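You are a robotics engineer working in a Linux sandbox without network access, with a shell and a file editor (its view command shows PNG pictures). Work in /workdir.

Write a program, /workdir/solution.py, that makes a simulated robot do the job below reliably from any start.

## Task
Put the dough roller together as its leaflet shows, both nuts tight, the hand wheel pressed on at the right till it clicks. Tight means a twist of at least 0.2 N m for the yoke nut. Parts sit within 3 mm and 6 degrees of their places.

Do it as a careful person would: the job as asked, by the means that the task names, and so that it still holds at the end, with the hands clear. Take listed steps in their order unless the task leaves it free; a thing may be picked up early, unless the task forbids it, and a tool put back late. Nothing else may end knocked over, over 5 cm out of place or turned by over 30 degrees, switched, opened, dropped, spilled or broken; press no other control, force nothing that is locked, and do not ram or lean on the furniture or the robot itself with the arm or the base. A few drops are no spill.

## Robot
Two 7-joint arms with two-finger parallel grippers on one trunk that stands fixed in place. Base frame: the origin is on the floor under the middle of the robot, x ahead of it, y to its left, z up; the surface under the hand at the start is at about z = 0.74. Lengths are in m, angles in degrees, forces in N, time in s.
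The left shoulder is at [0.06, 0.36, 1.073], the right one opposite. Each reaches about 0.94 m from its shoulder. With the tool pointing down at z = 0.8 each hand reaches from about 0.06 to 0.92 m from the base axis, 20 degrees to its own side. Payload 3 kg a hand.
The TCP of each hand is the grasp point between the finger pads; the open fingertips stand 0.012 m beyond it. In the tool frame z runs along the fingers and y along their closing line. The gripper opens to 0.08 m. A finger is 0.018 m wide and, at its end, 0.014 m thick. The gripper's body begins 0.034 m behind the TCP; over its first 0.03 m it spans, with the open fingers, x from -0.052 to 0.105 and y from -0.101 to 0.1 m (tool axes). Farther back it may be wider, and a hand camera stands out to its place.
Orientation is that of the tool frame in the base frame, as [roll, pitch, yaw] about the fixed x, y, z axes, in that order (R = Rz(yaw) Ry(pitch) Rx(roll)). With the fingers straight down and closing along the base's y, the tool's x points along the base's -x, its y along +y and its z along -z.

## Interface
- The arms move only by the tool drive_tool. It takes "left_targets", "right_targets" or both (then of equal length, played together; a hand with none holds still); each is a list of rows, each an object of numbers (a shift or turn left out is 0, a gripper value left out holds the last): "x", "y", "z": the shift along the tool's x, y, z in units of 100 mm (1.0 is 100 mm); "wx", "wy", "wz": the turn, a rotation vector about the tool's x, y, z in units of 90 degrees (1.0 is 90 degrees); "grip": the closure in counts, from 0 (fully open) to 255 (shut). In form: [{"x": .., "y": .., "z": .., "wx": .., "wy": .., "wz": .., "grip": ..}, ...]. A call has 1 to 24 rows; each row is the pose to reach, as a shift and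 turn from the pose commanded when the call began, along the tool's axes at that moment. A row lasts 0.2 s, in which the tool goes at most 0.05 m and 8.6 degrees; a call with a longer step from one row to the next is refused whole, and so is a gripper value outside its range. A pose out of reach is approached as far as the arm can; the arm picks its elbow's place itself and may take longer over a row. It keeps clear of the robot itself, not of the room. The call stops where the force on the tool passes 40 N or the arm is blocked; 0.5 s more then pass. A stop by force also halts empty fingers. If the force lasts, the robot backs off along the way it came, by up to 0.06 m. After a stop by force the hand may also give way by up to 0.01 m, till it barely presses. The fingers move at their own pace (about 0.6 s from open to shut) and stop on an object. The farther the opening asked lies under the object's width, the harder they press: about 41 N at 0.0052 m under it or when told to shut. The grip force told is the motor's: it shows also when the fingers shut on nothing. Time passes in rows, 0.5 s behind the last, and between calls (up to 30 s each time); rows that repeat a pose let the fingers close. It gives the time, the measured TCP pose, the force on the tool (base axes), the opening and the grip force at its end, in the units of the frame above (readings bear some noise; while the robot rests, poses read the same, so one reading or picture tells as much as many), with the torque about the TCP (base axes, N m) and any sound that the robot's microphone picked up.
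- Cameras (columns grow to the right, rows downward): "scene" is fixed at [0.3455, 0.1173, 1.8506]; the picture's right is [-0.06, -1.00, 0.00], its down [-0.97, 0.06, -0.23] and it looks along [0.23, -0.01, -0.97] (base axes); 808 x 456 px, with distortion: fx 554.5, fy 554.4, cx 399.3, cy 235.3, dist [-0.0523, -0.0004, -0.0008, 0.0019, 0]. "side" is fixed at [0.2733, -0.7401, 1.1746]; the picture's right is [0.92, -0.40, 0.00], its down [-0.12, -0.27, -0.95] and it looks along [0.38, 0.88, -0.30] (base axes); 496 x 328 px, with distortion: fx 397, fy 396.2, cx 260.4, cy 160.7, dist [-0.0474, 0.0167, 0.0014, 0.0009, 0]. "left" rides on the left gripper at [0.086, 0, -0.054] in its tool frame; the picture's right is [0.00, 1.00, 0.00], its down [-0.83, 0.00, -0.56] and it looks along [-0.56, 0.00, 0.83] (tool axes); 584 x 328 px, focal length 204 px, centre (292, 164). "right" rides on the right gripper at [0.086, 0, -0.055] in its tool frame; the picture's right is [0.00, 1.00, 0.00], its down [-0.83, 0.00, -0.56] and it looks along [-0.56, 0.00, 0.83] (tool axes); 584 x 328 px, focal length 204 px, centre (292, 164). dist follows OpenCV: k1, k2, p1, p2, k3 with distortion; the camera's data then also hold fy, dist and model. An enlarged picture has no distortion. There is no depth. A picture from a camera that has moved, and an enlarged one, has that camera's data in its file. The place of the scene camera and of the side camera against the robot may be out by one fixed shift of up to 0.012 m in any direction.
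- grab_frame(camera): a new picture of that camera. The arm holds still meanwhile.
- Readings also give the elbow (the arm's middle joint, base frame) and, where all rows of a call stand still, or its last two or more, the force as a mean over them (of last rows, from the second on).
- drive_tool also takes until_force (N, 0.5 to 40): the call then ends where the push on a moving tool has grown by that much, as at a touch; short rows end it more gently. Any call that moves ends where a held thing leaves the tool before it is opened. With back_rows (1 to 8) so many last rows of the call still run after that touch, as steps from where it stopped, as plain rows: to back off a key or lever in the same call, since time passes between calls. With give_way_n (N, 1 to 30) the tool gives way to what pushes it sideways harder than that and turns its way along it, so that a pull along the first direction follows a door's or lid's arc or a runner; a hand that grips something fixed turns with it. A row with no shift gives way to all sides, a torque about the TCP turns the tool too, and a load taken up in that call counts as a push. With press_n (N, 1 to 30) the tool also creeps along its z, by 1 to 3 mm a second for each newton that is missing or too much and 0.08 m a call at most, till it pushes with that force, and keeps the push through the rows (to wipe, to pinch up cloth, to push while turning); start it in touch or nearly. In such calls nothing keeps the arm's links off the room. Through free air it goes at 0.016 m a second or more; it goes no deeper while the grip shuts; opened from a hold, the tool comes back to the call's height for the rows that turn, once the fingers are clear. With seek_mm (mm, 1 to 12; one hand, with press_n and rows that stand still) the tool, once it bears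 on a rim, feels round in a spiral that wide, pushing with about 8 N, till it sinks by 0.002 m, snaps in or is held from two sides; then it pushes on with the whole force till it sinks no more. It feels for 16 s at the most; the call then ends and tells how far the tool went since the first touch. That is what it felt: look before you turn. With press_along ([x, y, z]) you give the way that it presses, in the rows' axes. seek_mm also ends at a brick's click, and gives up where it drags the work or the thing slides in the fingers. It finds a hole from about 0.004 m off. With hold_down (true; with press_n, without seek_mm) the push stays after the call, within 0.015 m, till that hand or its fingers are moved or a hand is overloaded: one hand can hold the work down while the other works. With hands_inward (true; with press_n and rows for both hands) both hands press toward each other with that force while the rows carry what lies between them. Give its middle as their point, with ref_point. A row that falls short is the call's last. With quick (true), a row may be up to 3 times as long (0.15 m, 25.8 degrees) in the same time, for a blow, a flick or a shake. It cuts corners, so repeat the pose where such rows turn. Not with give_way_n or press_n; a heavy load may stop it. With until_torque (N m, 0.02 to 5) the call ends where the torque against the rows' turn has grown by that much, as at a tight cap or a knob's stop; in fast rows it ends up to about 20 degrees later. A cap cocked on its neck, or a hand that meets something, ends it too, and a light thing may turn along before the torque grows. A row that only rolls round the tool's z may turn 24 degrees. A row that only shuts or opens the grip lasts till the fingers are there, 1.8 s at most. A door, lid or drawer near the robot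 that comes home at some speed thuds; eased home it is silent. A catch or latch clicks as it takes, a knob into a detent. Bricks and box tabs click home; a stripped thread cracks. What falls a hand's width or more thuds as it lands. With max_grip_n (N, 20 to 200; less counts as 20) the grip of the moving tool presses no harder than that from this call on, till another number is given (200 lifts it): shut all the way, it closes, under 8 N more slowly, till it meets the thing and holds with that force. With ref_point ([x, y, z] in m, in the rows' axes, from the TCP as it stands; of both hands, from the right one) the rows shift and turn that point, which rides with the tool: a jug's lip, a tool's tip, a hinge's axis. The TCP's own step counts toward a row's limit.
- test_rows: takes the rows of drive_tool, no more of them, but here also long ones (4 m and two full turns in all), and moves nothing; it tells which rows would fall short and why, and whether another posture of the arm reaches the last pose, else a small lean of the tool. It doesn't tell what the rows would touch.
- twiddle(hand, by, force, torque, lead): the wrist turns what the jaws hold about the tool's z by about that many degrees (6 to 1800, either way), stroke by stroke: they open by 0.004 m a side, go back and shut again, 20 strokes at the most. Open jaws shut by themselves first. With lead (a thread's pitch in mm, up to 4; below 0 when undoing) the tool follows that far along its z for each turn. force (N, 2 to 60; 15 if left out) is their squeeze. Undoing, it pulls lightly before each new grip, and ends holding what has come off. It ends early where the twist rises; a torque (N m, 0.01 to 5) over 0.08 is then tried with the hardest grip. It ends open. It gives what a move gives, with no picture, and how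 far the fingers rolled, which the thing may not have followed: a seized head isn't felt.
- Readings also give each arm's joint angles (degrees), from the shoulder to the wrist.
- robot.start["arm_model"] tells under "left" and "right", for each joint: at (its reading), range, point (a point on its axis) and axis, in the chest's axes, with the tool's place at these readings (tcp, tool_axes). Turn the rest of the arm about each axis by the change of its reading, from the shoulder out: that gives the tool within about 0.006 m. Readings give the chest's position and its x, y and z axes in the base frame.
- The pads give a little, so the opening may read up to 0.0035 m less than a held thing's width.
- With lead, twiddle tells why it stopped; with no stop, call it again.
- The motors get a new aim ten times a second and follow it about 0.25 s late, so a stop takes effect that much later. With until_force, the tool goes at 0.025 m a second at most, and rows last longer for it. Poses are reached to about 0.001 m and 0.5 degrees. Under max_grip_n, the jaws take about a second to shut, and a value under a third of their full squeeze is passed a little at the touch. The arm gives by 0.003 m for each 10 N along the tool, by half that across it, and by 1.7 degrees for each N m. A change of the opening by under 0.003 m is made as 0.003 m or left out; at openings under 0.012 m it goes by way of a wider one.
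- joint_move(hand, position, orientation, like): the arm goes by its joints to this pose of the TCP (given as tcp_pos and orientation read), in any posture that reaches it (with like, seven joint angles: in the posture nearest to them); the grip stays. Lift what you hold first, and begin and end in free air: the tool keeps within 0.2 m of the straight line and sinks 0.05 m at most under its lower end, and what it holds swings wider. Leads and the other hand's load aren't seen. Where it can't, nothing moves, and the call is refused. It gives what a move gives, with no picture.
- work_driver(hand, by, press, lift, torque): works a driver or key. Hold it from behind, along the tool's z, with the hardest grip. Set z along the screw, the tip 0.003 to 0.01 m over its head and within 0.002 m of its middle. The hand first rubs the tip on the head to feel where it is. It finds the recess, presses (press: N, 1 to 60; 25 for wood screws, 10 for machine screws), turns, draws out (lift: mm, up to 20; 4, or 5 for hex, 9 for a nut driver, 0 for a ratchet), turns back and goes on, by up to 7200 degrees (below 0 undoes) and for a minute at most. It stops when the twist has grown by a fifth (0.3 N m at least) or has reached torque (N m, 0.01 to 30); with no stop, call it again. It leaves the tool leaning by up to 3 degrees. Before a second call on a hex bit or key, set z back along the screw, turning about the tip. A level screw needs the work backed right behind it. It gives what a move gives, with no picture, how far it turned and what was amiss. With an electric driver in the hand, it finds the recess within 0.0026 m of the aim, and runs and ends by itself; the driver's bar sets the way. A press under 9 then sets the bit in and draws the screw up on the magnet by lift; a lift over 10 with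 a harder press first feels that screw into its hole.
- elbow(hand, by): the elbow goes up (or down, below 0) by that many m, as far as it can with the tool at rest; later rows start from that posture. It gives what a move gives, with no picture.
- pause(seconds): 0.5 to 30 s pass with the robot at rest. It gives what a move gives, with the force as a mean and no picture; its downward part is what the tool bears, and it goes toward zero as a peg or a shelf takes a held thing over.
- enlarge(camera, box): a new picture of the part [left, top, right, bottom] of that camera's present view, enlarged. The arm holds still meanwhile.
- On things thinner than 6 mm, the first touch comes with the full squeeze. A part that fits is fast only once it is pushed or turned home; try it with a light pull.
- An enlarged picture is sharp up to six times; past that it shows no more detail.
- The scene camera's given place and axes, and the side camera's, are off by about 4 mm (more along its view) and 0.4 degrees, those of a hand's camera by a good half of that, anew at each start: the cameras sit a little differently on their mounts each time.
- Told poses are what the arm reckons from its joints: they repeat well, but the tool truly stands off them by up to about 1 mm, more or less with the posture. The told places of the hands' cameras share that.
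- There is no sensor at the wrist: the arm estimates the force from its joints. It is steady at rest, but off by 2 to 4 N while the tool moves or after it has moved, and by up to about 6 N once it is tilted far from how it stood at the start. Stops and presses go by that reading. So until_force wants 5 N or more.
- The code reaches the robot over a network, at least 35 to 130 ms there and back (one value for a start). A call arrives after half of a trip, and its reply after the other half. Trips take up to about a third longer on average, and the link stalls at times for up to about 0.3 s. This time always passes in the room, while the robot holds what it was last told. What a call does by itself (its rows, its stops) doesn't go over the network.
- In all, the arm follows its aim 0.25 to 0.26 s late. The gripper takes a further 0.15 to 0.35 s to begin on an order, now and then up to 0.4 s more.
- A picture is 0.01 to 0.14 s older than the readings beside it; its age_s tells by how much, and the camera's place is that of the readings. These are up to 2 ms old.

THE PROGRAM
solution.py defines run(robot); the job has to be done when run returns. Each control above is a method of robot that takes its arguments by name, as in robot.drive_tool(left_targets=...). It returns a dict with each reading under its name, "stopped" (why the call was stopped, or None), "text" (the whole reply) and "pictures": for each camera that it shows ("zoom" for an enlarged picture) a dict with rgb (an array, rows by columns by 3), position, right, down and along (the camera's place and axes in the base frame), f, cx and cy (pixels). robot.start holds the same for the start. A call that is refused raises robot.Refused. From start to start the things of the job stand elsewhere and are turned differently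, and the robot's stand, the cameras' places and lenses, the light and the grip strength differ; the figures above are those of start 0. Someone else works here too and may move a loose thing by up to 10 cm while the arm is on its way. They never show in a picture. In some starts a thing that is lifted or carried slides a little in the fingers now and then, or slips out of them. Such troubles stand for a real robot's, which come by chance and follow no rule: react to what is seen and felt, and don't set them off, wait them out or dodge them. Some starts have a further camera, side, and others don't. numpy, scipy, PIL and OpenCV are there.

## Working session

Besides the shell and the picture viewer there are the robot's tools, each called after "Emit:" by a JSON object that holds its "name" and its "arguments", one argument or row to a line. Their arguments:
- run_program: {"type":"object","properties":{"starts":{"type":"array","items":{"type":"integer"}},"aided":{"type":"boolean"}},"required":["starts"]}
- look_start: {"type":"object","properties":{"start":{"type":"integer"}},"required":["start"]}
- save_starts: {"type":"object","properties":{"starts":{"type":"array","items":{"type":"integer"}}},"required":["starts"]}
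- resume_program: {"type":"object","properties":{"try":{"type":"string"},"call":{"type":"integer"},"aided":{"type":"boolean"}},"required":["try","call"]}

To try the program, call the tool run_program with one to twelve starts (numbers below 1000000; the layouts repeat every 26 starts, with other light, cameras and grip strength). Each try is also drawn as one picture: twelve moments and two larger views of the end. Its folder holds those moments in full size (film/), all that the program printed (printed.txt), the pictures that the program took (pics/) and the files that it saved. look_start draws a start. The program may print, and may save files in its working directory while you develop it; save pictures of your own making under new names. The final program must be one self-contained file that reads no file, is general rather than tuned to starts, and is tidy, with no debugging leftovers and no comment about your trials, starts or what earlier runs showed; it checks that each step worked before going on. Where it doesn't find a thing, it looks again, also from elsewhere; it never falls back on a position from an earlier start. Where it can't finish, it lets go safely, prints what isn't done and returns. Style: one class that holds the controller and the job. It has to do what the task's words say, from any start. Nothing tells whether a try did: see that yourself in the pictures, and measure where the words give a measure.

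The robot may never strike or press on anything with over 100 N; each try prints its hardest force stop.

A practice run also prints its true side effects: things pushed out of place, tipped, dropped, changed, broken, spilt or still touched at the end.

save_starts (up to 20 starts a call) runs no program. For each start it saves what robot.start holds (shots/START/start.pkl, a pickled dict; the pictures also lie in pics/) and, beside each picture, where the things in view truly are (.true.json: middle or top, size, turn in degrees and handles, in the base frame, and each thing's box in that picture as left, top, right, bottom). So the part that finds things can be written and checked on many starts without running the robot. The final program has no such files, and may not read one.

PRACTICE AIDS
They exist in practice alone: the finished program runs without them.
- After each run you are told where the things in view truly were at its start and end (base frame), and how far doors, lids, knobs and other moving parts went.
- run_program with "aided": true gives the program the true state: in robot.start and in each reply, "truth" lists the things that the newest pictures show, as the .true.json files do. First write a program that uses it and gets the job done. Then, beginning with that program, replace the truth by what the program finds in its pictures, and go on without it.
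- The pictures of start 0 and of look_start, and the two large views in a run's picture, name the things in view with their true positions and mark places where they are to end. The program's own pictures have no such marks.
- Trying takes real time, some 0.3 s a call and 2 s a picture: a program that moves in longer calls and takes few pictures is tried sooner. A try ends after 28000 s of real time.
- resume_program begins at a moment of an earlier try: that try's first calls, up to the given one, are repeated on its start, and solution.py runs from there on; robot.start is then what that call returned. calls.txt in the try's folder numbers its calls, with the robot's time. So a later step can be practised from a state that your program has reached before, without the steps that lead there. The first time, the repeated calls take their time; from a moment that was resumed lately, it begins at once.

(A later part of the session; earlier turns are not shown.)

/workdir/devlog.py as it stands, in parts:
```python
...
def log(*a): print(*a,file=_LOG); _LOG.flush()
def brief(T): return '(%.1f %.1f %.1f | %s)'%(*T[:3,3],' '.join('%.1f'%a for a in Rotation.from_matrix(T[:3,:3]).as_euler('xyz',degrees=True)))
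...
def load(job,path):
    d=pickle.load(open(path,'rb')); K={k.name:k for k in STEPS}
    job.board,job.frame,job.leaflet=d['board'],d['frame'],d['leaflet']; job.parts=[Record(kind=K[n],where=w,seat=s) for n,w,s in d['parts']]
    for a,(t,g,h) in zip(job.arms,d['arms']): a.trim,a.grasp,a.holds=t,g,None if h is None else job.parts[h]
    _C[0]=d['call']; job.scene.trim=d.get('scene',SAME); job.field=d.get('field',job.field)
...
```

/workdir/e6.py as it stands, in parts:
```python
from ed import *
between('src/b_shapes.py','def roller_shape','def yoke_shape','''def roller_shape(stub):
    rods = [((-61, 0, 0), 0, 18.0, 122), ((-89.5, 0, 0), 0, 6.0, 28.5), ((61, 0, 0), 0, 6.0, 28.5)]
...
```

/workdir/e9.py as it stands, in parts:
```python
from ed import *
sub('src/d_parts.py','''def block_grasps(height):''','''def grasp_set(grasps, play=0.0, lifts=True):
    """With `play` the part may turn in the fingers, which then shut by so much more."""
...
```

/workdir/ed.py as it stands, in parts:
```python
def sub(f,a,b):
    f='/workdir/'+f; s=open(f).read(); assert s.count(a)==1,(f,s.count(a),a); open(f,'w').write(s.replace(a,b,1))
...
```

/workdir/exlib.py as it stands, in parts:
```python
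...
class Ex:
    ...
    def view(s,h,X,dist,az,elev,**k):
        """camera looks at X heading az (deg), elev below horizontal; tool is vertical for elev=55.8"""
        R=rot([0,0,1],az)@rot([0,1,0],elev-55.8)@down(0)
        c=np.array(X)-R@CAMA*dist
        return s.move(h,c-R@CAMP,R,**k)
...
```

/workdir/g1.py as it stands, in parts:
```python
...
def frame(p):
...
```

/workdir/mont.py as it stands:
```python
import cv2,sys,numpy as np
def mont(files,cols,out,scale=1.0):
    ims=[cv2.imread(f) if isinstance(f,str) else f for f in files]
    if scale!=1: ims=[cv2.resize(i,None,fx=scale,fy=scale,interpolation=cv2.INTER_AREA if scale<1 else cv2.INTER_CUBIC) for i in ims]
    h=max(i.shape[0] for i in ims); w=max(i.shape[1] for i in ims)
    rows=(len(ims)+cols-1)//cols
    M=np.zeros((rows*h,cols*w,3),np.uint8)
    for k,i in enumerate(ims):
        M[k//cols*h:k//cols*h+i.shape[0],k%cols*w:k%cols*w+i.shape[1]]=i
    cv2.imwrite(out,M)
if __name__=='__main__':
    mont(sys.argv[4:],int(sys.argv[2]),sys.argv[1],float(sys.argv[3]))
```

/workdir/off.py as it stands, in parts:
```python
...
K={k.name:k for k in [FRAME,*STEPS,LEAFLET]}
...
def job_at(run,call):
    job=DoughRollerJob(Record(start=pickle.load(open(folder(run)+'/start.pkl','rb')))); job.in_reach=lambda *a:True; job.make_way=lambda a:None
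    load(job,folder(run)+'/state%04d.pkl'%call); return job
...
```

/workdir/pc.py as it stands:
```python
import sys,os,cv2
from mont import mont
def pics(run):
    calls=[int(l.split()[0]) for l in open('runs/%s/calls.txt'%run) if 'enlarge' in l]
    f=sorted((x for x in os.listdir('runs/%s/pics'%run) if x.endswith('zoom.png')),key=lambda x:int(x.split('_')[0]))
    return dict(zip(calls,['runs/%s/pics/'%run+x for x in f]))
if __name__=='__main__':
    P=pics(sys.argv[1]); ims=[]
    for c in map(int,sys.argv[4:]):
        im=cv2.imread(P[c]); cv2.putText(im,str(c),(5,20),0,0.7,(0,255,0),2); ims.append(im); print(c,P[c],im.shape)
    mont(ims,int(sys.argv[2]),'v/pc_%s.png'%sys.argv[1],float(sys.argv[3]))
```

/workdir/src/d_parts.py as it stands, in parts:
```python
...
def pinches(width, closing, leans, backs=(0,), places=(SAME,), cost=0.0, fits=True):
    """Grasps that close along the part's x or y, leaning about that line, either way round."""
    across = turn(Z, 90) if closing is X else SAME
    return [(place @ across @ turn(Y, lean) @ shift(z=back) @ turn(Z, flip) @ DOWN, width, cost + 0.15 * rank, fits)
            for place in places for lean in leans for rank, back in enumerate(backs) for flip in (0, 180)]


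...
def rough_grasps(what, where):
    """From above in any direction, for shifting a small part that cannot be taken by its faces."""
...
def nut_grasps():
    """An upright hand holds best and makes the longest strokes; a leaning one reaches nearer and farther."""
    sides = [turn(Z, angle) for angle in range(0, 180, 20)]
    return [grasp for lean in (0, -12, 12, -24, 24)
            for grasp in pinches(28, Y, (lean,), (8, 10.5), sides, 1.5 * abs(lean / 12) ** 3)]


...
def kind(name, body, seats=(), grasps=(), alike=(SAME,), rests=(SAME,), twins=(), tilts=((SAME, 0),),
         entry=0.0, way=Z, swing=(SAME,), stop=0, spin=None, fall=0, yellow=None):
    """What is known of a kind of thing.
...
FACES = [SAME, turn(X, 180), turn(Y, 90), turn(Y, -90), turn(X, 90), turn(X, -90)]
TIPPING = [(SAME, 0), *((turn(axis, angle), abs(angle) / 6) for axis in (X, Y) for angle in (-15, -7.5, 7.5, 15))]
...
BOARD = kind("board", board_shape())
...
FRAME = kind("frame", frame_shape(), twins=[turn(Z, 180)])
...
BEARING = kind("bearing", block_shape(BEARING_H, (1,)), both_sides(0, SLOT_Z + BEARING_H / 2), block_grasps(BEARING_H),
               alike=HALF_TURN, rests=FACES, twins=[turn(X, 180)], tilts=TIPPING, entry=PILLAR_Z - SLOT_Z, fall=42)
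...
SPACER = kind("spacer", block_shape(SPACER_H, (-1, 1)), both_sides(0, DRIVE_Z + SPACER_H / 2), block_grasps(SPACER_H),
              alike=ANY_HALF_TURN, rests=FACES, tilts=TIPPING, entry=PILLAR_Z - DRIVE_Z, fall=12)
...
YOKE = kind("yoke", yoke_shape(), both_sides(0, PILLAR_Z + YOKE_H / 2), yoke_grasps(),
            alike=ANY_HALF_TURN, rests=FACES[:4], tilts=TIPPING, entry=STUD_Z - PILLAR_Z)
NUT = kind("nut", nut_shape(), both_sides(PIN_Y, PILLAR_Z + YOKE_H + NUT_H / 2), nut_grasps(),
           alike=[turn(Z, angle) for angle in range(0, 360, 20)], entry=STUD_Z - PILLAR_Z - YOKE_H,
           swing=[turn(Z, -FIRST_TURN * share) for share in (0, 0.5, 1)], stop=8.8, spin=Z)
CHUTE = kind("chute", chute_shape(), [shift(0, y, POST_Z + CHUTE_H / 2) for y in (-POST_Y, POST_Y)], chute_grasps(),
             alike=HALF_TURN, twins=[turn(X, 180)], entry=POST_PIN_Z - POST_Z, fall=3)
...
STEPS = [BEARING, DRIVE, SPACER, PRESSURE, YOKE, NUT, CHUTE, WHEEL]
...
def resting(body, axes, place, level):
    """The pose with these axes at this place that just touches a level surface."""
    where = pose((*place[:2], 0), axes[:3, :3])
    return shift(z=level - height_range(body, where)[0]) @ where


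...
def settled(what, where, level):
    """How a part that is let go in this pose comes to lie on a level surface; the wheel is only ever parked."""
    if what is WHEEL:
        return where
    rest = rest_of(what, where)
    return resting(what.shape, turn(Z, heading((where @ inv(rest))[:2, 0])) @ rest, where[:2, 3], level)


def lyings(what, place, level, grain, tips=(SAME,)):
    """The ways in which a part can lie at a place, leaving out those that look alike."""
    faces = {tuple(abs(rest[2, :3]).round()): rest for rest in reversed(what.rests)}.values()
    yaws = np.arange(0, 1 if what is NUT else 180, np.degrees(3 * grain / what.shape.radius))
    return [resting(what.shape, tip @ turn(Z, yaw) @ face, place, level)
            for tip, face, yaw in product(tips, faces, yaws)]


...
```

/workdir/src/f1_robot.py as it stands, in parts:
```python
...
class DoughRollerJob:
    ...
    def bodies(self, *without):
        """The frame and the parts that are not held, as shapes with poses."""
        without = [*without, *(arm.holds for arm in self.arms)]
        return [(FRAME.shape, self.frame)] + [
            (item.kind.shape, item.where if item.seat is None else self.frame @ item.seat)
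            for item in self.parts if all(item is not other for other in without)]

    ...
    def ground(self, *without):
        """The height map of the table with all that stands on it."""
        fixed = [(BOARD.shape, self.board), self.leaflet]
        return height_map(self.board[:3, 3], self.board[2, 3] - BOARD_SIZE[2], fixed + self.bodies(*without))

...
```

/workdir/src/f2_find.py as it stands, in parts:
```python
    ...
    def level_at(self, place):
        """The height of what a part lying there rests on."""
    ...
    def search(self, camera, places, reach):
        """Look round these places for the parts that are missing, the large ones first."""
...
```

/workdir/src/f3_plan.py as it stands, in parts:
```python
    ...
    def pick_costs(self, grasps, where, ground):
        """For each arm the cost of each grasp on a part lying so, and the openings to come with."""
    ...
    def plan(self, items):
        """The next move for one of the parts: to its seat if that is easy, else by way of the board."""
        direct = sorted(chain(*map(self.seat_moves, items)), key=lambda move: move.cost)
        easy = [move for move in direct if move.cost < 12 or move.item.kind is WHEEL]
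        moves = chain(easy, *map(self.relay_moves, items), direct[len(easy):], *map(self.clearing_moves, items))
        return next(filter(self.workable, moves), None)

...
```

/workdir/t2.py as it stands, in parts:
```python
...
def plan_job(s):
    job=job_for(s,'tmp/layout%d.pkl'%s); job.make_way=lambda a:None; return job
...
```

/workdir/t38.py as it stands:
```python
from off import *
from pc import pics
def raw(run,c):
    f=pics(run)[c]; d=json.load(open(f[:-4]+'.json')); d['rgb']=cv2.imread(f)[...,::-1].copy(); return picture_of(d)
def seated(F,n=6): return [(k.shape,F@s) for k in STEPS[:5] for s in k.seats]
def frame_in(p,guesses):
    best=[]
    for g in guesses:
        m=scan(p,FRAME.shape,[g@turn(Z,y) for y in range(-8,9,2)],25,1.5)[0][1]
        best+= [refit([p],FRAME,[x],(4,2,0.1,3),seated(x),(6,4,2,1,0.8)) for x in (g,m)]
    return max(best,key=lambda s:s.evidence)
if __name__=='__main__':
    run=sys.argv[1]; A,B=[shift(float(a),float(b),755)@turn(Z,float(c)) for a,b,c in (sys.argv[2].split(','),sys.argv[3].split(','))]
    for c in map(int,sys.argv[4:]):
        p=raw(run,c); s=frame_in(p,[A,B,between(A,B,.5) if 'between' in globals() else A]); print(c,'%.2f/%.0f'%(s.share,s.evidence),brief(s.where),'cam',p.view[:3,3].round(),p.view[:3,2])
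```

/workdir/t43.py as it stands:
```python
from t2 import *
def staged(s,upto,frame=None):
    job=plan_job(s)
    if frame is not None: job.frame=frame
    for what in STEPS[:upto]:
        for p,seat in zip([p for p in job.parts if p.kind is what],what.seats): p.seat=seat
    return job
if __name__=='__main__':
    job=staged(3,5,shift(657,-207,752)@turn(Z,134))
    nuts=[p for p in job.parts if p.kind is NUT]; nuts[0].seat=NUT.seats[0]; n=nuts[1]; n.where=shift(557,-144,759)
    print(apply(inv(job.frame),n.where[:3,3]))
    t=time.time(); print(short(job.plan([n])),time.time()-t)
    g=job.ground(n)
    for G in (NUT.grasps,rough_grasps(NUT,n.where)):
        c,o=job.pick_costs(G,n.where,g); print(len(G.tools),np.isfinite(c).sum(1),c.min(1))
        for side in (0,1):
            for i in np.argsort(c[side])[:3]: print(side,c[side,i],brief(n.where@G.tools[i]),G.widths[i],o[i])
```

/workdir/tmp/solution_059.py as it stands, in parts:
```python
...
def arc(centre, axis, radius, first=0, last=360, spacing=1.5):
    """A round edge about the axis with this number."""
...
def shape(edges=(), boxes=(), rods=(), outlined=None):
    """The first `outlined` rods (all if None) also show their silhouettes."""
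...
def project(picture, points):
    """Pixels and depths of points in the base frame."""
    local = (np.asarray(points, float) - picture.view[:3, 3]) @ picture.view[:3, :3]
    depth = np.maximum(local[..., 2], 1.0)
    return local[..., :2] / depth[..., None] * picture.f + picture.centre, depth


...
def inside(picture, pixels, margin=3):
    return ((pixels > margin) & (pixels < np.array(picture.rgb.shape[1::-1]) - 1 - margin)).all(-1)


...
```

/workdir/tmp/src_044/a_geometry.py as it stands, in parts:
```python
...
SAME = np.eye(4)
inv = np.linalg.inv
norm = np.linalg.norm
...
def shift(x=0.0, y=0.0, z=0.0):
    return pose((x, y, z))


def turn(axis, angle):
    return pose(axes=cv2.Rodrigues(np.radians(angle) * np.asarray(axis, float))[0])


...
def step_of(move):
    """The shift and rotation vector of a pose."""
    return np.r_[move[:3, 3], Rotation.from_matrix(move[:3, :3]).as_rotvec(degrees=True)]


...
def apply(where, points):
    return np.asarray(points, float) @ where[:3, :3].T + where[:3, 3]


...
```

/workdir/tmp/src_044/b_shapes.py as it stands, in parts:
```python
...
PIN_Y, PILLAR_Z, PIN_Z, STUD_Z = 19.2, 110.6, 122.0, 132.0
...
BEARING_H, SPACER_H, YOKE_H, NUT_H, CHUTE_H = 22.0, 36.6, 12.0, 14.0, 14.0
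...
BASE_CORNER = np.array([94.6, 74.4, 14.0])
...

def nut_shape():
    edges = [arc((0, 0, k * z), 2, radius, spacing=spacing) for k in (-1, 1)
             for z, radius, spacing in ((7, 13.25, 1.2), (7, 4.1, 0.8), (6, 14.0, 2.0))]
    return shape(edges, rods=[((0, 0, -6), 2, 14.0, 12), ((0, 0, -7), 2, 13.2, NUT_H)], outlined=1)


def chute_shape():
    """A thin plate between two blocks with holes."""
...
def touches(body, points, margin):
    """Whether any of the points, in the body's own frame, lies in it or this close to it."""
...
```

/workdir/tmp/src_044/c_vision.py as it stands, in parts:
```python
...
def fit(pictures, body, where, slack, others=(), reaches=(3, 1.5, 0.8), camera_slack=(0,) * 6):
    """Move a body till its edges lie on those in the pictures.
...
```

```bash
cd /workdir; export OMP_NUM_THREADS=1; cat > t45.py <<'E'
from off import *
import re
def overlap(what,grasp,width):
    zs=np.arange(-7,12.1,0.5); r=0
    for z in zs:
        pts=[(x,j*(width/2-0.5),z) for x in np.arange(-8,8.1,2) for j in (-1,1)]
        if touches(what.shape,apply(grasp,pts),0.7): return 12-z
    return -1
rows=[]
for f in sorted(glob.glob('runs/0[345]*/log.txt')):
    run=f.split('/')[1]; L=open(f).read().split('\n'); first=False
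    for i,l in enumerate(L):
        if '< plan' in l and '<move' in l and 'plan_held' not in l: mv=l
        if '> insert' in l: first=True
        if '> sight' in l and first and i+2<len(L):
            first=False
            fs=[re.search(r'fit(\d+) p(\d+) (.*?) ([\d.]+)/(-?\d+)',x) for x in L[i+1:i+3]]
            if not all(fs): continue
            ev=[int(m.group(5)) for m in fs]; m=fs[1] if ev[1]>ev[0]*1.15+5 else fs[0]
            try:
                d=pickle.load(open(f'runs/{run}/fit{int(m.group(1)):03d}.pkl','rb')); h=pickle.load(open(f'runs/{run}/p{int(m.group(2)):04d}.pkl','rb'))['hand']
                d0=pickle.load(open(f'runs/{run}/fit{int(fs[0].group(1)):03d}.pkl','rb'))
            except Exception as e: continue
            what=K[d['what']]; g=inv(d['where'])@h[1]; g0=inv(d0['guesses'][0])@h[1]
            sl=step_of(inv(h[1])@d['where']@g0)
            nxt=next((x for x in L[i:] if x.startswith(('< insert','> check_seat','> confirm','> screw','> press'))),'')
            rows.append((run,what.name,overlap(what,g0,h[0]),overlap(what,g,h[0]),sl,nxt[:16],m.group(4)))
print(len(rows))
for k in STEPS:
    o=np.array([r[2:4] for r in rows if r[1]==k.name]); print(k.name,len(o),'planned',np.percentile(o[:,0],(0,10,50,100)),'seen',np.percentile(o[:,1],(0,10,50,100)))
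for r in rows:
    if norm(r[4][:3])>2.5 or norm(r[4][3:])>5: print(*r)
E
python3 t45.py
```

```text
342
bearing 52 planned [12.  13.5 15.  19. ] seen [11.5  13.05 15.   19.  ]
drive roller 27 planned [11.  11.5 13.5 19. ] seen [12.5 13.3 15.  19. ]
spacer 51 planned [12.  12.5 14.  19. ] seen [12.  12.5 14.  19. ]
pressure roller 25 planned [12.5 13.2 17.  19. ] seen [13.5 14.2 18.  19. ]
yoke 50 planned [ 6.5   8.95 10.5  11.5 ] seen [ 7.5  9.  10.5 12. ]
nut 52 planned [ 9.  11.  11.5 12.5] seen [ 9.  10.5 11.5 13. ]
chute 54 planned [ 8.    9.15 10.   11.  ] seen [ 8.   9.  10.  11.5]
hand wheel 31 planned [ 7.5  8.  11.5 13. ] seen [ 8.5  9.  12.5 15.5]
```

```bash
cd /workdir; export OMP_NUM_THREADS=1; sed -n 264,300p runs/058_start65/log.txt | cut -c1-170; python3 - <<'E'
from off import *
job=job_at('058_start65',216); print(brief(job.board),brief(job.frame)); 
for p in [(312,359,770),(430,462,770)]: print(apply(inv(job.board),p))
print(apply(inv(job.board),job.frame[:3,3]))
E
```

```text
> fell_in #232 t271
   ! 233 drive_tool left  heard: thud, thud
 > confirm #233 t272
  > check_seat #233 t272
     fit108 p234 frame 0.68/150 (463.1 395.5 752.4 | 0.2 -0.1 -59.9) d [-0.76 -1.69  0.25 -0.07  0.04 -0.06] n1
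     fit109 p234 frame 0.68/151 (463.1 395.5 752.4 | 0.2 -0.1 -59.9) d [-0.76 -1.71  0.27 -0.08  0.04 -0.06] n1
     fit110 p234 spacer 0.35/16 (425.7 459.3 840.3 | 0.8 0.1 119.8) d [-1.17  0.1   3.03  1.01  0.03 -0.27] n18
   > find_frame #234 t272
      fit111 p239 frame 0.59/402 (462.9 396.1 752.4 | 0.2 -0.1 -59.8) d [-0.57  0.07  0.    0.    0.    0.09] n1
      fit112 p239 frame 0.57/355 (462.8 396.0 752.4 | -0.2 0.1 120.2) d [ 0.58 -0.05  0.   -0.   -0.    0.09] n1
     fit113 p246 frame 0.59/252 (463.9 395.5 751.7 | 0.1 -0.1 -59.9) d [ 1.03  0.6  -0.7  -0.09 -0.07 -0.11] n1
     fit114 p246 frame 0.59/252 (463.9 395.4 751.7 | 0.1 -0.1 -59.9) d [ 1.07  0.61 -0.73 -0.09 -0.07 -0.12] n1
     fit115 p246 spacer 0.14/-16 (426.6 459.8 836.6 | 0.5 -0.1 116.5) d [-0.77 -0.06  0.03  0.53 -0.2  -3.55] n18
     fit116 p253 frame 0.64/237 (464.7 395.9 752.1 | 0.1 -0.1 -59.9) d [0.02 0.89 0.41 0.03 0.08 0.08] n1
     fit117 p253 frame 0.64/237 (464.7 395.9 752.1 | 0.1 -0.1 -59.9) d [0.02 0.9  0.41 0.04 0.08 0.08] n1
     fit118 p253 spacer 0.16/-14 (427.1 461.2 836.5 | 0.1 -0.1 119.3) d [ 0.22 -0.45 -0.51  0.21 -0.17 -0.83] n18
     fit119 p261 frame 0.70/183 (463.4 395.2 751.9 | 0.1 -0.1 -59.8) d [-0.04 -1.47 -0.17 -0.02 -0.03  0.05] n1
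     fit120 p261 frame 0.70/183 (463.4 395.1 752.0 | 0.1 -0.1 -59.8) d [-0.   -1.52 -0.09 -0.03 -0.02  0.05] n1
     fit121 p261 spacer 0.03/-24 (427.4 458.8 836.6 | -0.8 -0.1 118.7) d [-2.03 -1.02 -0.24 -0.7  -0.18 -1.52] n18
 < confirm FAILED cpu 3.6
< fell_in FAILED cpu 3.6
> review #261 t310
 > find_frame #261 t310
    fit122 p266 frame 0.59/406 (463.0 395.9 751.9 | 0.1 -0.1 -59.8) d [ 1.21  0.55 -0.   -0.   -0.   -0.02] n1
    fit123 p266 frame 0.57/366 (463.0 395.9 751.9 | -0.1 0.1 120.2) d [-1.2  -0.53 -0.    0.    0.   -0.02] n1
 > locate #266 t317 scene <pressure roller (493.6 644.2 772.3 | 0.0 0.0 -89.9)>
    fit124 p267 pressure roller 0.43/96 (493.5 644.1 772.3 | 0.0 0.0 -89.9) d [ 0.06 -0.1   0.    0.    0.    0.04] n4
 > locate #267 t317 scene <chute (299.6 608.3 759.3 | 0.0 0.0 58.7)>
    fit125 p268 chute 0.63/130 (299.6 608.3 759.3 | 0.0 0.0 58.7) d [ 0.   -0.04  0.    0.    0.   -0.01] n4
 > locate #268 t317 scene <chute (332.1 200.7 759.3 | 0.0 0.0 37.6)>
    fit126 p269 chute 0.57/108 (332.1 200.7 759.3 | 0.0 0.0 37.7) d [-0.01 -0.03  0.    0.    0.    0.03] n4
 > locate #269 t317 scene <hand wheel (544.6 34.5 791.9 | 0.0 0.0 -90.1)>
    fit127 p270 hand wheel 0.47/114 (544.7 34.5 791.9 | 0.0 0.0 -90.1) d [ 0.04  0.02  0.    0.    0.   -0.01] n4
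 > locate #270 t317 scene <yoke (375.4 22.4 758.3 | 0.0 0.0 59.5)>
    fit128 p271 yoke 0.62/118 (375.4 22.4 758.3 | 0.0 0.0 59.5) d [-0.    0.01  0.    0.    0.    0.02] n4
 > locate #271 t317 scene <yoke (588.2 174.3 758.3 | 0.0 0.0 7.0)>
    fit129 p272 yoke 0.54/87 (588.2 174.3 758.3 | 0.0 0.0 7.0) d [ 0.    0.06  0.    0.    0.   -0.03] n4
(441.6 370.7 752.3 | 0.0 0.0 -90.0) (464.9 395.7 752.1 | 0.2 -0.1 -59.9)
[  11.65 -129.61   17.72]
[-91.35 -11.61  17.72]
[-25.06  23.32  -0.14]
```

View /workdir/runs/058_start65/film.png

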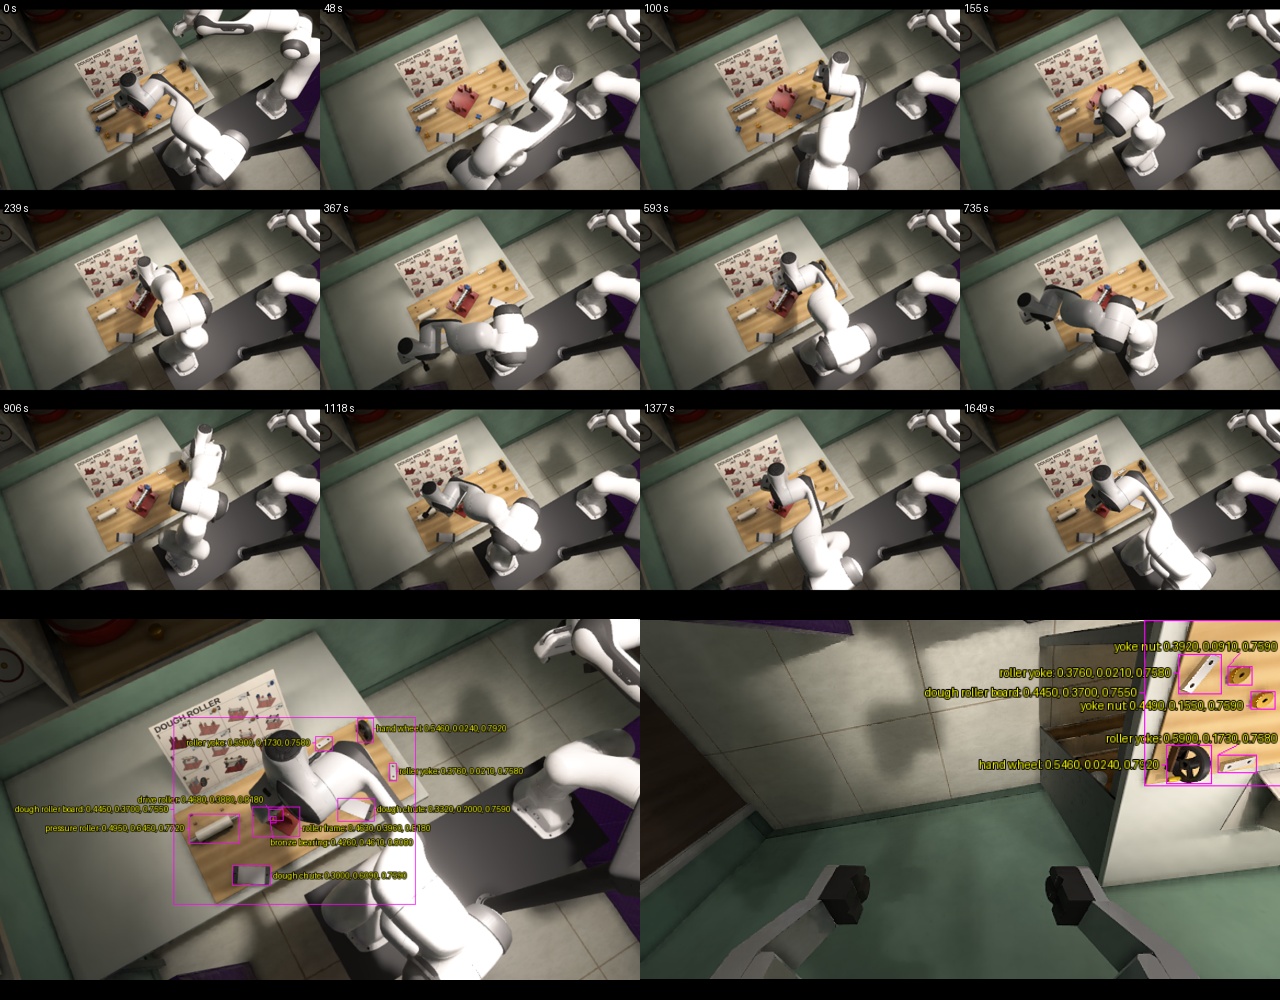

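```bash
cd /workdir; export OMP_NUM_THREADS=1; cp -r src tmp/src_059; cat > t46.py <<'E'
from t38 import *
def nut2(top,rb,zb,ch=0.8,rh=4.1):
    rings=[(7,14-ch,1.2),(7,rh,.8),(7-ch,14,2),(zb+ch,14,2),(zb,14-ch,1.2),(zb,rb,1.2),(-7,rb,1.2),(-7,rh,.8)]
    return shape([arc((0,0,z),2,r,spacing=s) for z,r,s in rings],rods=[((0,0,zb+ch),2,14.,7-zb-2*ch),((0,0,-7),2,rb,7+zb),((0,0,zb),2,14-ch,7-zb)],outlined=2)
if __name__=='__main__':
    import pc
    P=pc.pics('059_start81'); ims=[]
    for c in sorted(P):
        if c<618: continue
        p=raw('059_start81',c); px,dp=project(p,(557,-144,759))
        if inside(p,px,20) and dp/p.f<0.5: print(c,px,dp/p.f,p.view[:3,2])
E
python3 t46.py
```

```text
623 [380.12 199.84] 0.31816754858262725 [ 0.22 -0.06 -0.97]
637 [380.12 199.84] 0.31816754858262725 [ 0.22 -0.06 -0.97]
651 [290.16 164.92] 0.2761436474303031 [ 0.56  0.   -0.83]
661 [377.22 205.64] 0.31816754858262725 [ 0.22 -0.06 -0.97]
677 [292.41 163.37] 0.2759607476734429 [ 0.56  0.   -0.83]
```

```bash
cd /workdir; export OMP_NUM_THREADS=1; cat ed.py; cat > e10.py <<'E'
from ed import *
sub('src/b_shapes.py','''def nut_shape():
    edges = [arc((0, 0, k * z), 2, radius, spacing=spacing) for k in (-1, 1)
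             for z, radius, spacing in ((7, 13.25, 1.2), (7, 4.1, 0.8), (6, 14.0, 2.0))]
    return shape(edges, rods=[((0, 0, -6), 2, 14.0, 12), ((0, 0, -7), 2, 13.2, NUT_H)], outlined=1)
''','''def nut_shape():
    """A knurled disc with a boss under it."""
    rings = ((7, 13.25, 1.2), (7, 4.1, 0.8), (6, 14.0, 2.0), (-2.5, 14.0, 2.0), (-3.5, 13.25, 1.2),
             (-3.5, 8.7, 1.2), (-7, 8.7, 1.2), (-7, 4.1, 0.8))
    rods = [((0, 0, -2.5), 2, 14.0, 8.5), ((0, 0, -7), 2, 8.7, 3.5), ((0, 0, -3.5), 2, 13.2, 10.5)]
    return shape([arc((0, 0, z), 2, radius, spacing=spacing) for z, radius, spacing in rings], rods=rods, outlined=2)
''')
sub('src/d_parts.py','''    """An upright hand holds best and makes the longest strokes; a leaning one reaches nearer and farther."""
    sides = [turn(Z, angle) for angle in range(0, 180, 20)]
    return [grasp for lean in (0, -12, 12, -24, 24)
            for grasp in pinches(28, Y, (lean,), (8, 10.5), sides, 1.5 * abs(lean / 12) ** 3)]
''','''    """An upright hand holds best and makes the longest strokes; with the pads' corners it turns the nut over."""
    sides, grasps = [turn(Z, angle) for angle in range(0, 180, 20)], []
    for lean in (0, -12, 12, -24, 24):
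        grasps += pinches(28, Y, (lean,), (8, 10.5), sides, 1.5 * abs(lean / 12) ** 3)
    for lean, face in product(np.arange(-52.5, 53, 7.5), (SAME, turn(X, 180))):
        places = [side @ face @ shift(lean / 20, 0, 9.5) for side in sides]
        grasps += pinches(28, Y, (lean,), places=places, cost=1, fits=False)
    return grasps
''')
sub('src/d_parts.py','''           alike=[turn(Z, angle) for angle in range(0, 360, 20)], entry=STUD_Z - PILLAR_Z - YOKE_H,
''','''           alike=[turn(Z, angle) for angle in range(0, 360, 20)], rests=FACES[:3], twins=[turn(X, 180)],
           tilts=TIPPING, entry=STUD_Z - PILLAR_Z - YOKE_H,
''')
sub('src/d_parts.py','''    yaws = np.arange(0, 1 if what is NUT else 180, np.degrees(3 * grain / what.shape.radius))
    return [resting(what.shape, tip @ turn(Z, yaw) @ face, place, level)
            for tip, face, yaw in product(tips, faces, yaws)]
''','''    yaws = np.arange(0, 180, np.degrees(3 * grain / what.shape.radius))
    return [resting(what.shape, tip @ turn(Z, yaw) @ face, place, level)
            for tip, face, yaw in product(tips, faces, yaws) if not (yaw and what.spin is Z and face is SAME)]
''')
E
python3 e10.py; time python3 t43.py
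```

```text
def sub(f,a,b):
    f='/workdir/'+f; s=open(f).read(); assert s.count(a)==1,(f,s.count(a),a); open(f,'w').write(s.replace(a,b,1))
def between(f,a,b,new):
    f='/workdir/'+f; s=open(f).read(); i=s.index(a); j=s.index(b,i+1) if b else len(s); open(f,'w').write(s[:i]+new+s[j:])
[114.78  28.17   7.  ]
None 8.57068395614624
720 [0 0] [inf inf]
0 inf (557.0 -144.0 767.0 | 180.0 0.0 180.0) 28 0.0
0 inf (557.0 -144.0 767.0 | 180.0 0.0 -0.0) 28 0.0
0 inf (557.0 -144.0 769.5 | 180.0 0.0 180.0) 28 0.0
1 inf (557.0 -144.0 767.0 | 180.0 0.0 180.0) 28 0.0
1 inf (557.0 -144.0 767.0 | 180.0 0.0 -0.0) 28 0.0
1 inf (557.0 -144.0 769.5 | 180.0 0.0 180.0) 28 0.0
990 [0 0] [inf inf]
0 inf (557.0 -144.0 762.0 | 180.0 0.0 180.0) 28.0 0.0
0 inf (557.0 -144.0 762.0 | 180.0 0.0 -0.0) 28.0 0.0
0 inf (557.0 -144.0 768.0 | 180.0 0.0 180.0) 28.0 0.0
1 inf (557.0 -144.0 762.0 | 180.0 0.0 180.0) 28.0 0.0
1 inf (557.0 -144.0 762.0 | 180.0 0.0 -0.0) 28.0 0.0
1 inf (557.0 -144.0 768.0 | 180.0 0.0 180.0) 28.0 0.0
real	0m10.238s
user	0m9.999s
sys	0m0.195s
```

```bash
cd /workdir; export OMP_NUM_THREADS=1; cat > t47.py <<'E'
from off import *
import re
for f in sorted(glob.glob('runs/0[345]*/log.txt')):
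    run=f.split('/')[1]; L=open(f).read().split('\n')
    for i,l in enumerate(L):
        if 'held thing left' in l:
            mv=[m for m in L[:i] if '< plan' in m and '<move' in m]
            if not mv: continue
            kn=re.search(r'<move (.*?) (left|right) cost',mv[-1]).group(1)
            before=[m for m in L[:i] if '> plan #' in m][-1]; nx=[m for m in L[i:] if '> plan #' in m]
            if not nx: continue
            c0,c1=[int(re.search(r'#(\d+)',m).group(1)) for m in (before,nx[0])]
            d0,d1=[pickle.load(open(f'runs/{run}/state{c:04d}.pkl','rb')) for c in (c0,c1)]
            old=[w for n,w,s in d0['parts'] if n==kn and s is None]; new=[w for n,w,s in d1['parts'] if n==kn and s is None and all(norm(w[:3,3]-o[:3,3])>8 for o in old)]
            print(run,kn,[ (apply(inv(d1['frame']),w[:3,3]).round(),'up',w[2,:3].round(1)) for w in new])
E
python3 t47.py; cat t2.py | head -40
```

```text
031_start28 bearing []
031_start29 bearing [(array([  93., -100.,    9.]), 'up', array([0., 0., 1.]))]
031_start29 yoke [(array([136., 208.,   5.]), 'up', array([0., 0., 1.]))]
031_start31 spacer []
031_start31 yoke []
031_start31 chute [(array([-58., -44.,  21.]), 'up', array([-0., -0.,  1.]))]
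031_start31 chute [(array([-143., -122.,    7.]), 'up', array([0., 0., 1.]))]
031_start32 yoke [(array([-111., -144.,    7.]), 'up', array([0., 0., 1.]))]
031_start34 yoke [(array([-19., 214.,  19.]), 'up', array([-0.9, -0.3, -0.2]))]
031_start34 nut [(array([-0., 57., 21.]), 'up', array([0., 0., 1.]))]
031_start34 chute [(array([140., 299.,   7.]), 'up', array([0., 0., 1.]))]
043_start19 bearing [(array([173.,  19.,   9.]), 'up', array([0., 0., 1.]))]
043_start19 yoke [(array([ 11., 154.,   8.]), 'up', array([-1.,  0.,  0.]))]
058_start65 bearing [(array([-226.,   48.,   11.]), 'up', array([0., 0., 1.]))]
058_start65 spacer []
058_start78 bearing [(array([139., -98.,  11.]), 'up', array([ 0.,  0., -1.]))]
058_start78 nut [(array([-105.,  137.,    7.]), 'up', array([0., 0., 1.]))]
058_start78 chute []
058_start82 bearing []
058_start82 bearing []
058_start82 spacer []
058_start82 chute [(array([ -84., -235.,    8.]), 'up', array([0., 0., 1.]))]
058_start83 chute [(array([-198.,  -85.,    8.]), 'up', array([0., 0., 1.]))]
from off import *
def plan_job(s):
    job=job_for(s,'tmp/layout%d.pkl'%s); job.make_way=lambda a:None; return job
def play(job,kinds=STEPS):
    out=[]
    for what in STEPS:
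        for _ in what.seats:
            for k in range(10):
                items=[p for p in job.parts if p.kind is what and p.seat is None]
                move=job.plan(items) if what in kinds else None
                if move is None:
                    if what in kinds: out.append('FAIL '+' '.join('%s%s'%(i.kind.name,apply(inv(job.board),i.where[:3,3]).round()) for i in items))
                    items[0].seat=job.seat_targets(what)[0].seat
                    break
                item=move.item
                if move.seat is None: out.append('%s(%s %s %.0f m%.0f)'%('drag' if not move.grasps.lifts else 'rough' if move.grasps.play else 'relay',item.kind.name[:3],move.arm.name[0],move.cost,misturn(item.kind,item.where))); item.where=settled(item.kind,move.goal,job.board[2,3])
                else: out.append('%s:%s%.0f'%(what.name[:3],move.arm.name[0],move.cost)); item.seat=move.seat; break
            else: out.append('LOOP'); items[0].seat=job.seat_targets(what)[0].seat
    return out
if __name__=='__main__':
  for s in map(int,sys.argv[1:]):
    t=time.time(); out=play(plan_job(s))
    print(s,'%.0fs'%(time.time()-t),' '.join(out),flush=True)
```

```bash
cd /workdir; export OMP_NUM_THREADS=1; cat > t48.py <<'E'
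from t43 import *
def drop(job,what,xy,rng,rest=None):
    rest=what.rests[rng.integers(len(what.rests))] if rest is None else rest
    p=apply(job.frame,(*xy,20)); lv=job.frame[2,3]+(14 if (np.abs(xy)<BASE_CORNER[:2]).all() else 0)
    w=resting(what.shape,turn(Z,rng.uniform(0,360))@rest,p,lv)
    pts=apply(w,what.shape.edges[::3,:3])
    for b,T in job.bodies(item):
        if touches(b,apply(inv(T),pts[pts[:,2]>lv+0.5]),0): return None
    return w
if __name__=='__main__':
  for name in sys.argv[2:]:
    what=K[name]; rng=np.random.default_rng(0); grid={}
    t=time.time()
    for s in map(int,sys.argv[1].split(',')):
        job=staged(s,STEPS.index(what)); item=[p for p in job.parts if p.kind is what][0]
        job.parts=[p for p in job.parts if p.seat is not None or p is item]
        g=job.ground(item)
        for x in range(-150,151,15):
            for y in range(-135,136,15):
                if rng.random()>0.35: continue
                w=drop(job,what,np.array((x,y))+rng.uniform(-5,5,2),rng,rest=SAME if rng.random()<.6 else None)
                if w is None: continue
                ok=np.isfinite(job.pick_costs(what.grasps,w,g)[0]).any() or (what.shape.radius<40 and np.isfinite(job.pick_costs(rough_grasps(what,w),w,g)[0]).any())
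                grid.setdefault((abs(x),y),[]).append(ok)
    print(name,'%.0fs'%(time.time()-t),'fail share %.2f'%(1-np.mean(sum(grid.values(),[]))))
    for y in range(135,-136,-15): print('%4d'%y,' '.join(' ' if (x,y) not in grid else '.' if all(grid[x,y]) else '#' if not any(grid[x,y]) else '+' for x in range(0,151,15)))
E
(python3 t48.py 0,3,5,8 "yoke nut" > /dev/null 2>&1; python3 t48.py 0,3,5,8 nut spacer > tmp/mc_a.txt 2>&1 &) ; python3 t48.py 0,3,5,8 bearing yoke chute > tmp/mc_b.txt 2>&1; sleep 5; paste <(head -20 tmp/mc_a.txt| cut -c1-30 | awk '{printf "%-30s\n",$0}') <(sed -n 21,40p tmp/mc_a.txt| awk '{printf "%-30s\n",$0}') <(head -20 tmp/mc_b.txt| awk '{printf "%-30s\n",$0}') <(sed -n 21,40p tmp/mc_b.txt| awk '{printf "%-30s\n",$0}') <(sed -n 41,60p tmp/mc_b.txt)
```

```text
		bearing 96s fail share 0.17   	yoke 97s fail share 0.31      	chute 35s fail share 0.21
		 135 .   . . . . . . + . +    	 135 .   . + . . . . + + +    	 135 . . + . . + + + . + .
		 120 . . . . . . . . + + +    	 120 . . . + . . + . + + +    	 120         . . # . . . +
		 105 . . . . . . . . + . .    	 105 + + . + . # . . + . .    	 105                     .
		  90   . .       . . . + +    	  90   .         + . . + +    	  90                 . # .
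		  75 . .     .   .   + + .    	  75 . +     #   .   . + .    	  75   .   . #           +
		  60   . .     . .   . + +    	  60   # #       .   . + +    	  60           .       . .
		  45 . . .     # + . + . .    	  45 # # #       + # . . .    	  45 .   . .             +
		  30   + +           . + .    	  30   # #       #     + .    	  30 #   #             . +
		  15 +   # #       # . + +    	  15 #   #         # . + +    	  15   #                 +
		   0 #   . #       . . + +    	   0 #   # #       # . + +    	   0                     .
		 -15 # + # #         + + .    	 -15 # # #       # # # + .    	 -15                   . +
		 -30 + # #       #   + + +    	 -30 #   #       #     + +    	 -30 #                   .
		 -45 . .       # .   + # +    	 -45 # #         +   . # +    	 -45   . # .           . .
		 -60 . .       . .     # +    	 -60 # #       + .     # +    	 -60   .   #   #         .
		 -75 . .       . . . . . .    	 -75 . #     . # . + . . .    	 -75 . .             . . .
		 -90   . . . . + . . . . .    	 -90     # #   +   . . + .    	 -90                   . .
		-105 . . . . . . . . . . +    	-105   . . + + . + . + + +    	-105   .       . .   + + +
		-120   . . . . .   . . . +    	-120   . . . . .   . + . +    	-120   .   .   . . . . + +
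		-135 . . . . . . . . . + .    	-135 . . . . . . . + + + .    	-135     . . . . . + . + .
```

```bash
cd /workdir; sleep 100; paste <(head -20 tmp/mc_a.txt| cut -c1-30 | awk '{printf "%-30s\n",$0}') <(sed -n 21,40p tmp/mc_a.txt| awk '{printf "%-30s\n",$0}'); export OMP_NUM_THREADS=1; python3 - <<'E'
from t2 import *
for s in range(13):
    job=plan_job(s); print(s,'board',brief(job.board),'frame',brief(job.frame),'local',apply(inv(job.board),job.frame[:3,3]).round(),[round(norm((job.frame[:3,3]-a.shoulder)[:2])) for a in job.arms])
E
```

```text
nut 155s fail share 0.32      	spacer 91s fail share 0.18    
 135 .   . + + . . . + + +    	 135 .   . . . . . . . . +    
 120 . . . + + . . . + + +    	 120 . . . . . . . . + + +    
 105 + . . . . . . . + . .    	 105 . . . . . . . . + . .    
  90 . . . . + + + . . + +    	  90     .       . . . + +    
  75 . +         .   + + .    	  75 . .     .   .   + + .    
  60   + #     + . . . + +    	  60   + .       .   . + +    
  45 # # #     # + # + . .    	  45 # # #       + . + . .    
  30   # #           + + .    	  30   # #           . + .    
  15 #   # #       # + + +    	  15 #             # . + +    
   0 #   # #       . . + +    	   0     # #       . . + .    
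 -15 # # # #       # + + .    	 -15 # #             + + .    
 -30 # # #       +   + + +    	 -30 # # #           + + +    
 -45 # # #     # +   + # +    	 -45 # #       # +   + # +    
 -60 # # #     + .     # +    	 -60 # .       . .     # +    
 -75 . #       . .   . . .    	 -75 . .       . .   . . .    
 -90   # + . + + + . + + .    	 -90   . . . . + . . . . .    
-105 . . + . + . + . + + +    	-105 . . . . . . . . . . +    
-120   . . . . .   . + . +    	-120   . . . . .   . . . +    
-135 . . . . . . . . + + .    	-135 . . . . . . . . . + .    
0 board (643.9 70.9 752.0 | 0.0 0.0 -90.1) frame (687.0 64.0 752.0 | 0.0 0.0 140.8) local [ 7. 43.  0.] [693, 757]
1 board (645.7 19.5 752.0 | 0.0 0.0 -134.8) frame (668.0 -4.0 752.0 | 0.0 0.0 -134.8) local [ 1. 32.  0.] [709, 705]
2 board (543.6 71.3 752.0 | 0.0 0.0 -90.1) frame (531.0 69.0 752.0 | 0.0 0.0 -3.0) local [  2. -13.   0.] [554, 637]
3 board (611.3 -155.9 752.0 | 0.0 0.0 -135.1) frame (657.0 -204.0 752.0 | 0.0 0.0 135.5) local [ 2. 66.  0.] [821, 617]
4 board (648.9 20.8 752.0 | 0.0 0.0 -135.0) frame (687.0 -14.0 752.0 | 0.0 0.0 -59.6) local [-2. 52.  0.] [730, 716]
5 board (444.3 419.0 752.0 | 0.0 0.0 -90.1) frame (475.0 420.0 752.0 | 0.0 0.0 -90.1) local [-1. 31.  0.] [419, 883]
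6 board (441.7 386.5 752.0 | 0.0 0.0 -90.4) frame (413.0 382.0 752.0 | 0.0 0.0 4.9) local [  5. -29.   0.] [354, 822]
7 board (614.3 -17.6 752.0 | 0.0 0.0 -134.8) frame (616.0 -103.0 752.0 | 0.0 0.0 38.5) local [59. 61.  0.] [723, 613]
8 board (445.2 369.1 752.0 | 0.0 0.0 -90.2) frame (506.0 404.0 752.0 | 0.0 0.0 -176.8) local [-35.  61.   0.] [448, 885]
9 board (645.8 18.2 752.0 | 0.0 0.0 -134.6) frame (668.0 -4.0 752.0 | 0.0 0.0 -134.6) local [ 0. 31.  0.] [709, 705]
10 board (648.5 17.1 752.0 | 0.0 0.0 -134.8) frame (668.0 -4.0 752.0 | 0.0 0.0 -134.8) local [ 1. 29.  0.] [709, 704]
11 board (642.4 69.9 752.0 | 0.0 0.0 -89.7) frame (675.0 70.0 752.0 | 0.0 0.0 -89.6) local [ 0. 33.  0.] [680, 751]
12 board (495.9 422.9 752.0 | 0.0 0.0 -90.2) frame (525.0 420.0 752.0 | 0.0 0.0 -90.4) local [ 3. 29.  0.] [469, 908]
```

```bash
cd /workdir; export OMP_NUM_THREADS=1; cat > t49.py <<'E'
from t43 import *
def land(job,item,xy,rng):
    what=item.kind
    rest=SAME if rng.random()<.6 else what.rests[rng.integers(len(what.rests))]
    loc=apply(inv(job.frame),(*xy,0)); onb=(np.abs(loc[:2])<BASE_CORNER[:2]).all()
    lv=job.frame[2,3]+14 if onb else job.level_at(np.array((*xy,job.board[2,3]+7)))
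    w=resting(what.shape,turn(Z,rng.uniform(0,360))@rest,xy,lv)
    pts=apply(w,what.shape.edges[::2,:3]); pts=pts[pts[:,2]>lv+0.5]
    for b,T in [*job.bodies(item),(BOARD.shape,job.board),job.leaflet]:
        if touches(b,apply(inv(T),pts),0): return None
    return w
def case(seed):
    rng=np.random.default_rng(seed); s=int(rng.integers(13)); what=[BEARING,SPACER,YOKE,NUT,CHUTE][rng.integers(5)]
    job=staged(s,STEPS.index(what)); items=[p for p in job.parts if p.kind is what]; k=rng.integers(2); item=items[k]; seat=what.seats[rng.integers(2)]
    if rng.random()<.5: items[1-k].seat=[x for x in what.seats if x is not seat][0]
    a,b=item.where[:2,3],(job.frame@seat)[:2,3]; xy0=a+(b-a)*rng.uniform(0.3,1)
    for n in range(60):
        w=land(job,item,xy0+rng.normal(0,25+3*n,2),rng)
        if w is not None: break
    item.where=w; return s,job,item
def solve(job,item):
    out=[]
    for k in range(7):
        move=job.plan([item])
        if move is None: return False,out
        if move.seat is not None: return True,out
        out.append(('drag' if not move.grasps.lifts else 'rough' if move.grasps.play else 'relay')+':'+move.item.kind.name[:3])
        if move.item.kind is FRAME: job.frame=move.goal
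        else: move.item.where=settled(move.item.kind,move.goal,job.board[2,3])
    return False,out
if __name__=='__main__':
    seeds=range(int(sys.argv[1]),int(sys.argv[2])) if len(sys.argv)==3 else map(int,sys.argv[2:])
    for seed in seeds:
        t=time.time(); s,job,item=case(seed); w=item.where; loc=apply(inv(job.frame),w[:3,3]).round(); ok,out=solve(job,item)
        print(seed,'OK' if ok else 'FAIL','L%d'%s,item.kind.name,loc,'up',w[2,:3].round(),'dist %.0f'%min(norm((w[:3,3]-a.shoulder)[:2]) for a in job.arms),out,'%.0fs'%(time.time()-t),flush=True)
E
python3 t49.py 0 150 > tmp/mc1.txt 2>&1 & python3 t49.py 150 300 > tmp/mc2.txt 2>&1; wait; cat tmp/mc[12].txt | grep -c OK; grep -h -v " OK " tmp/mc[12].txt | sort -k4,4
```

```text
Still running in the background as job /tmp/bash_jobs.1000/9cec63ea37be (pid 15549).
```

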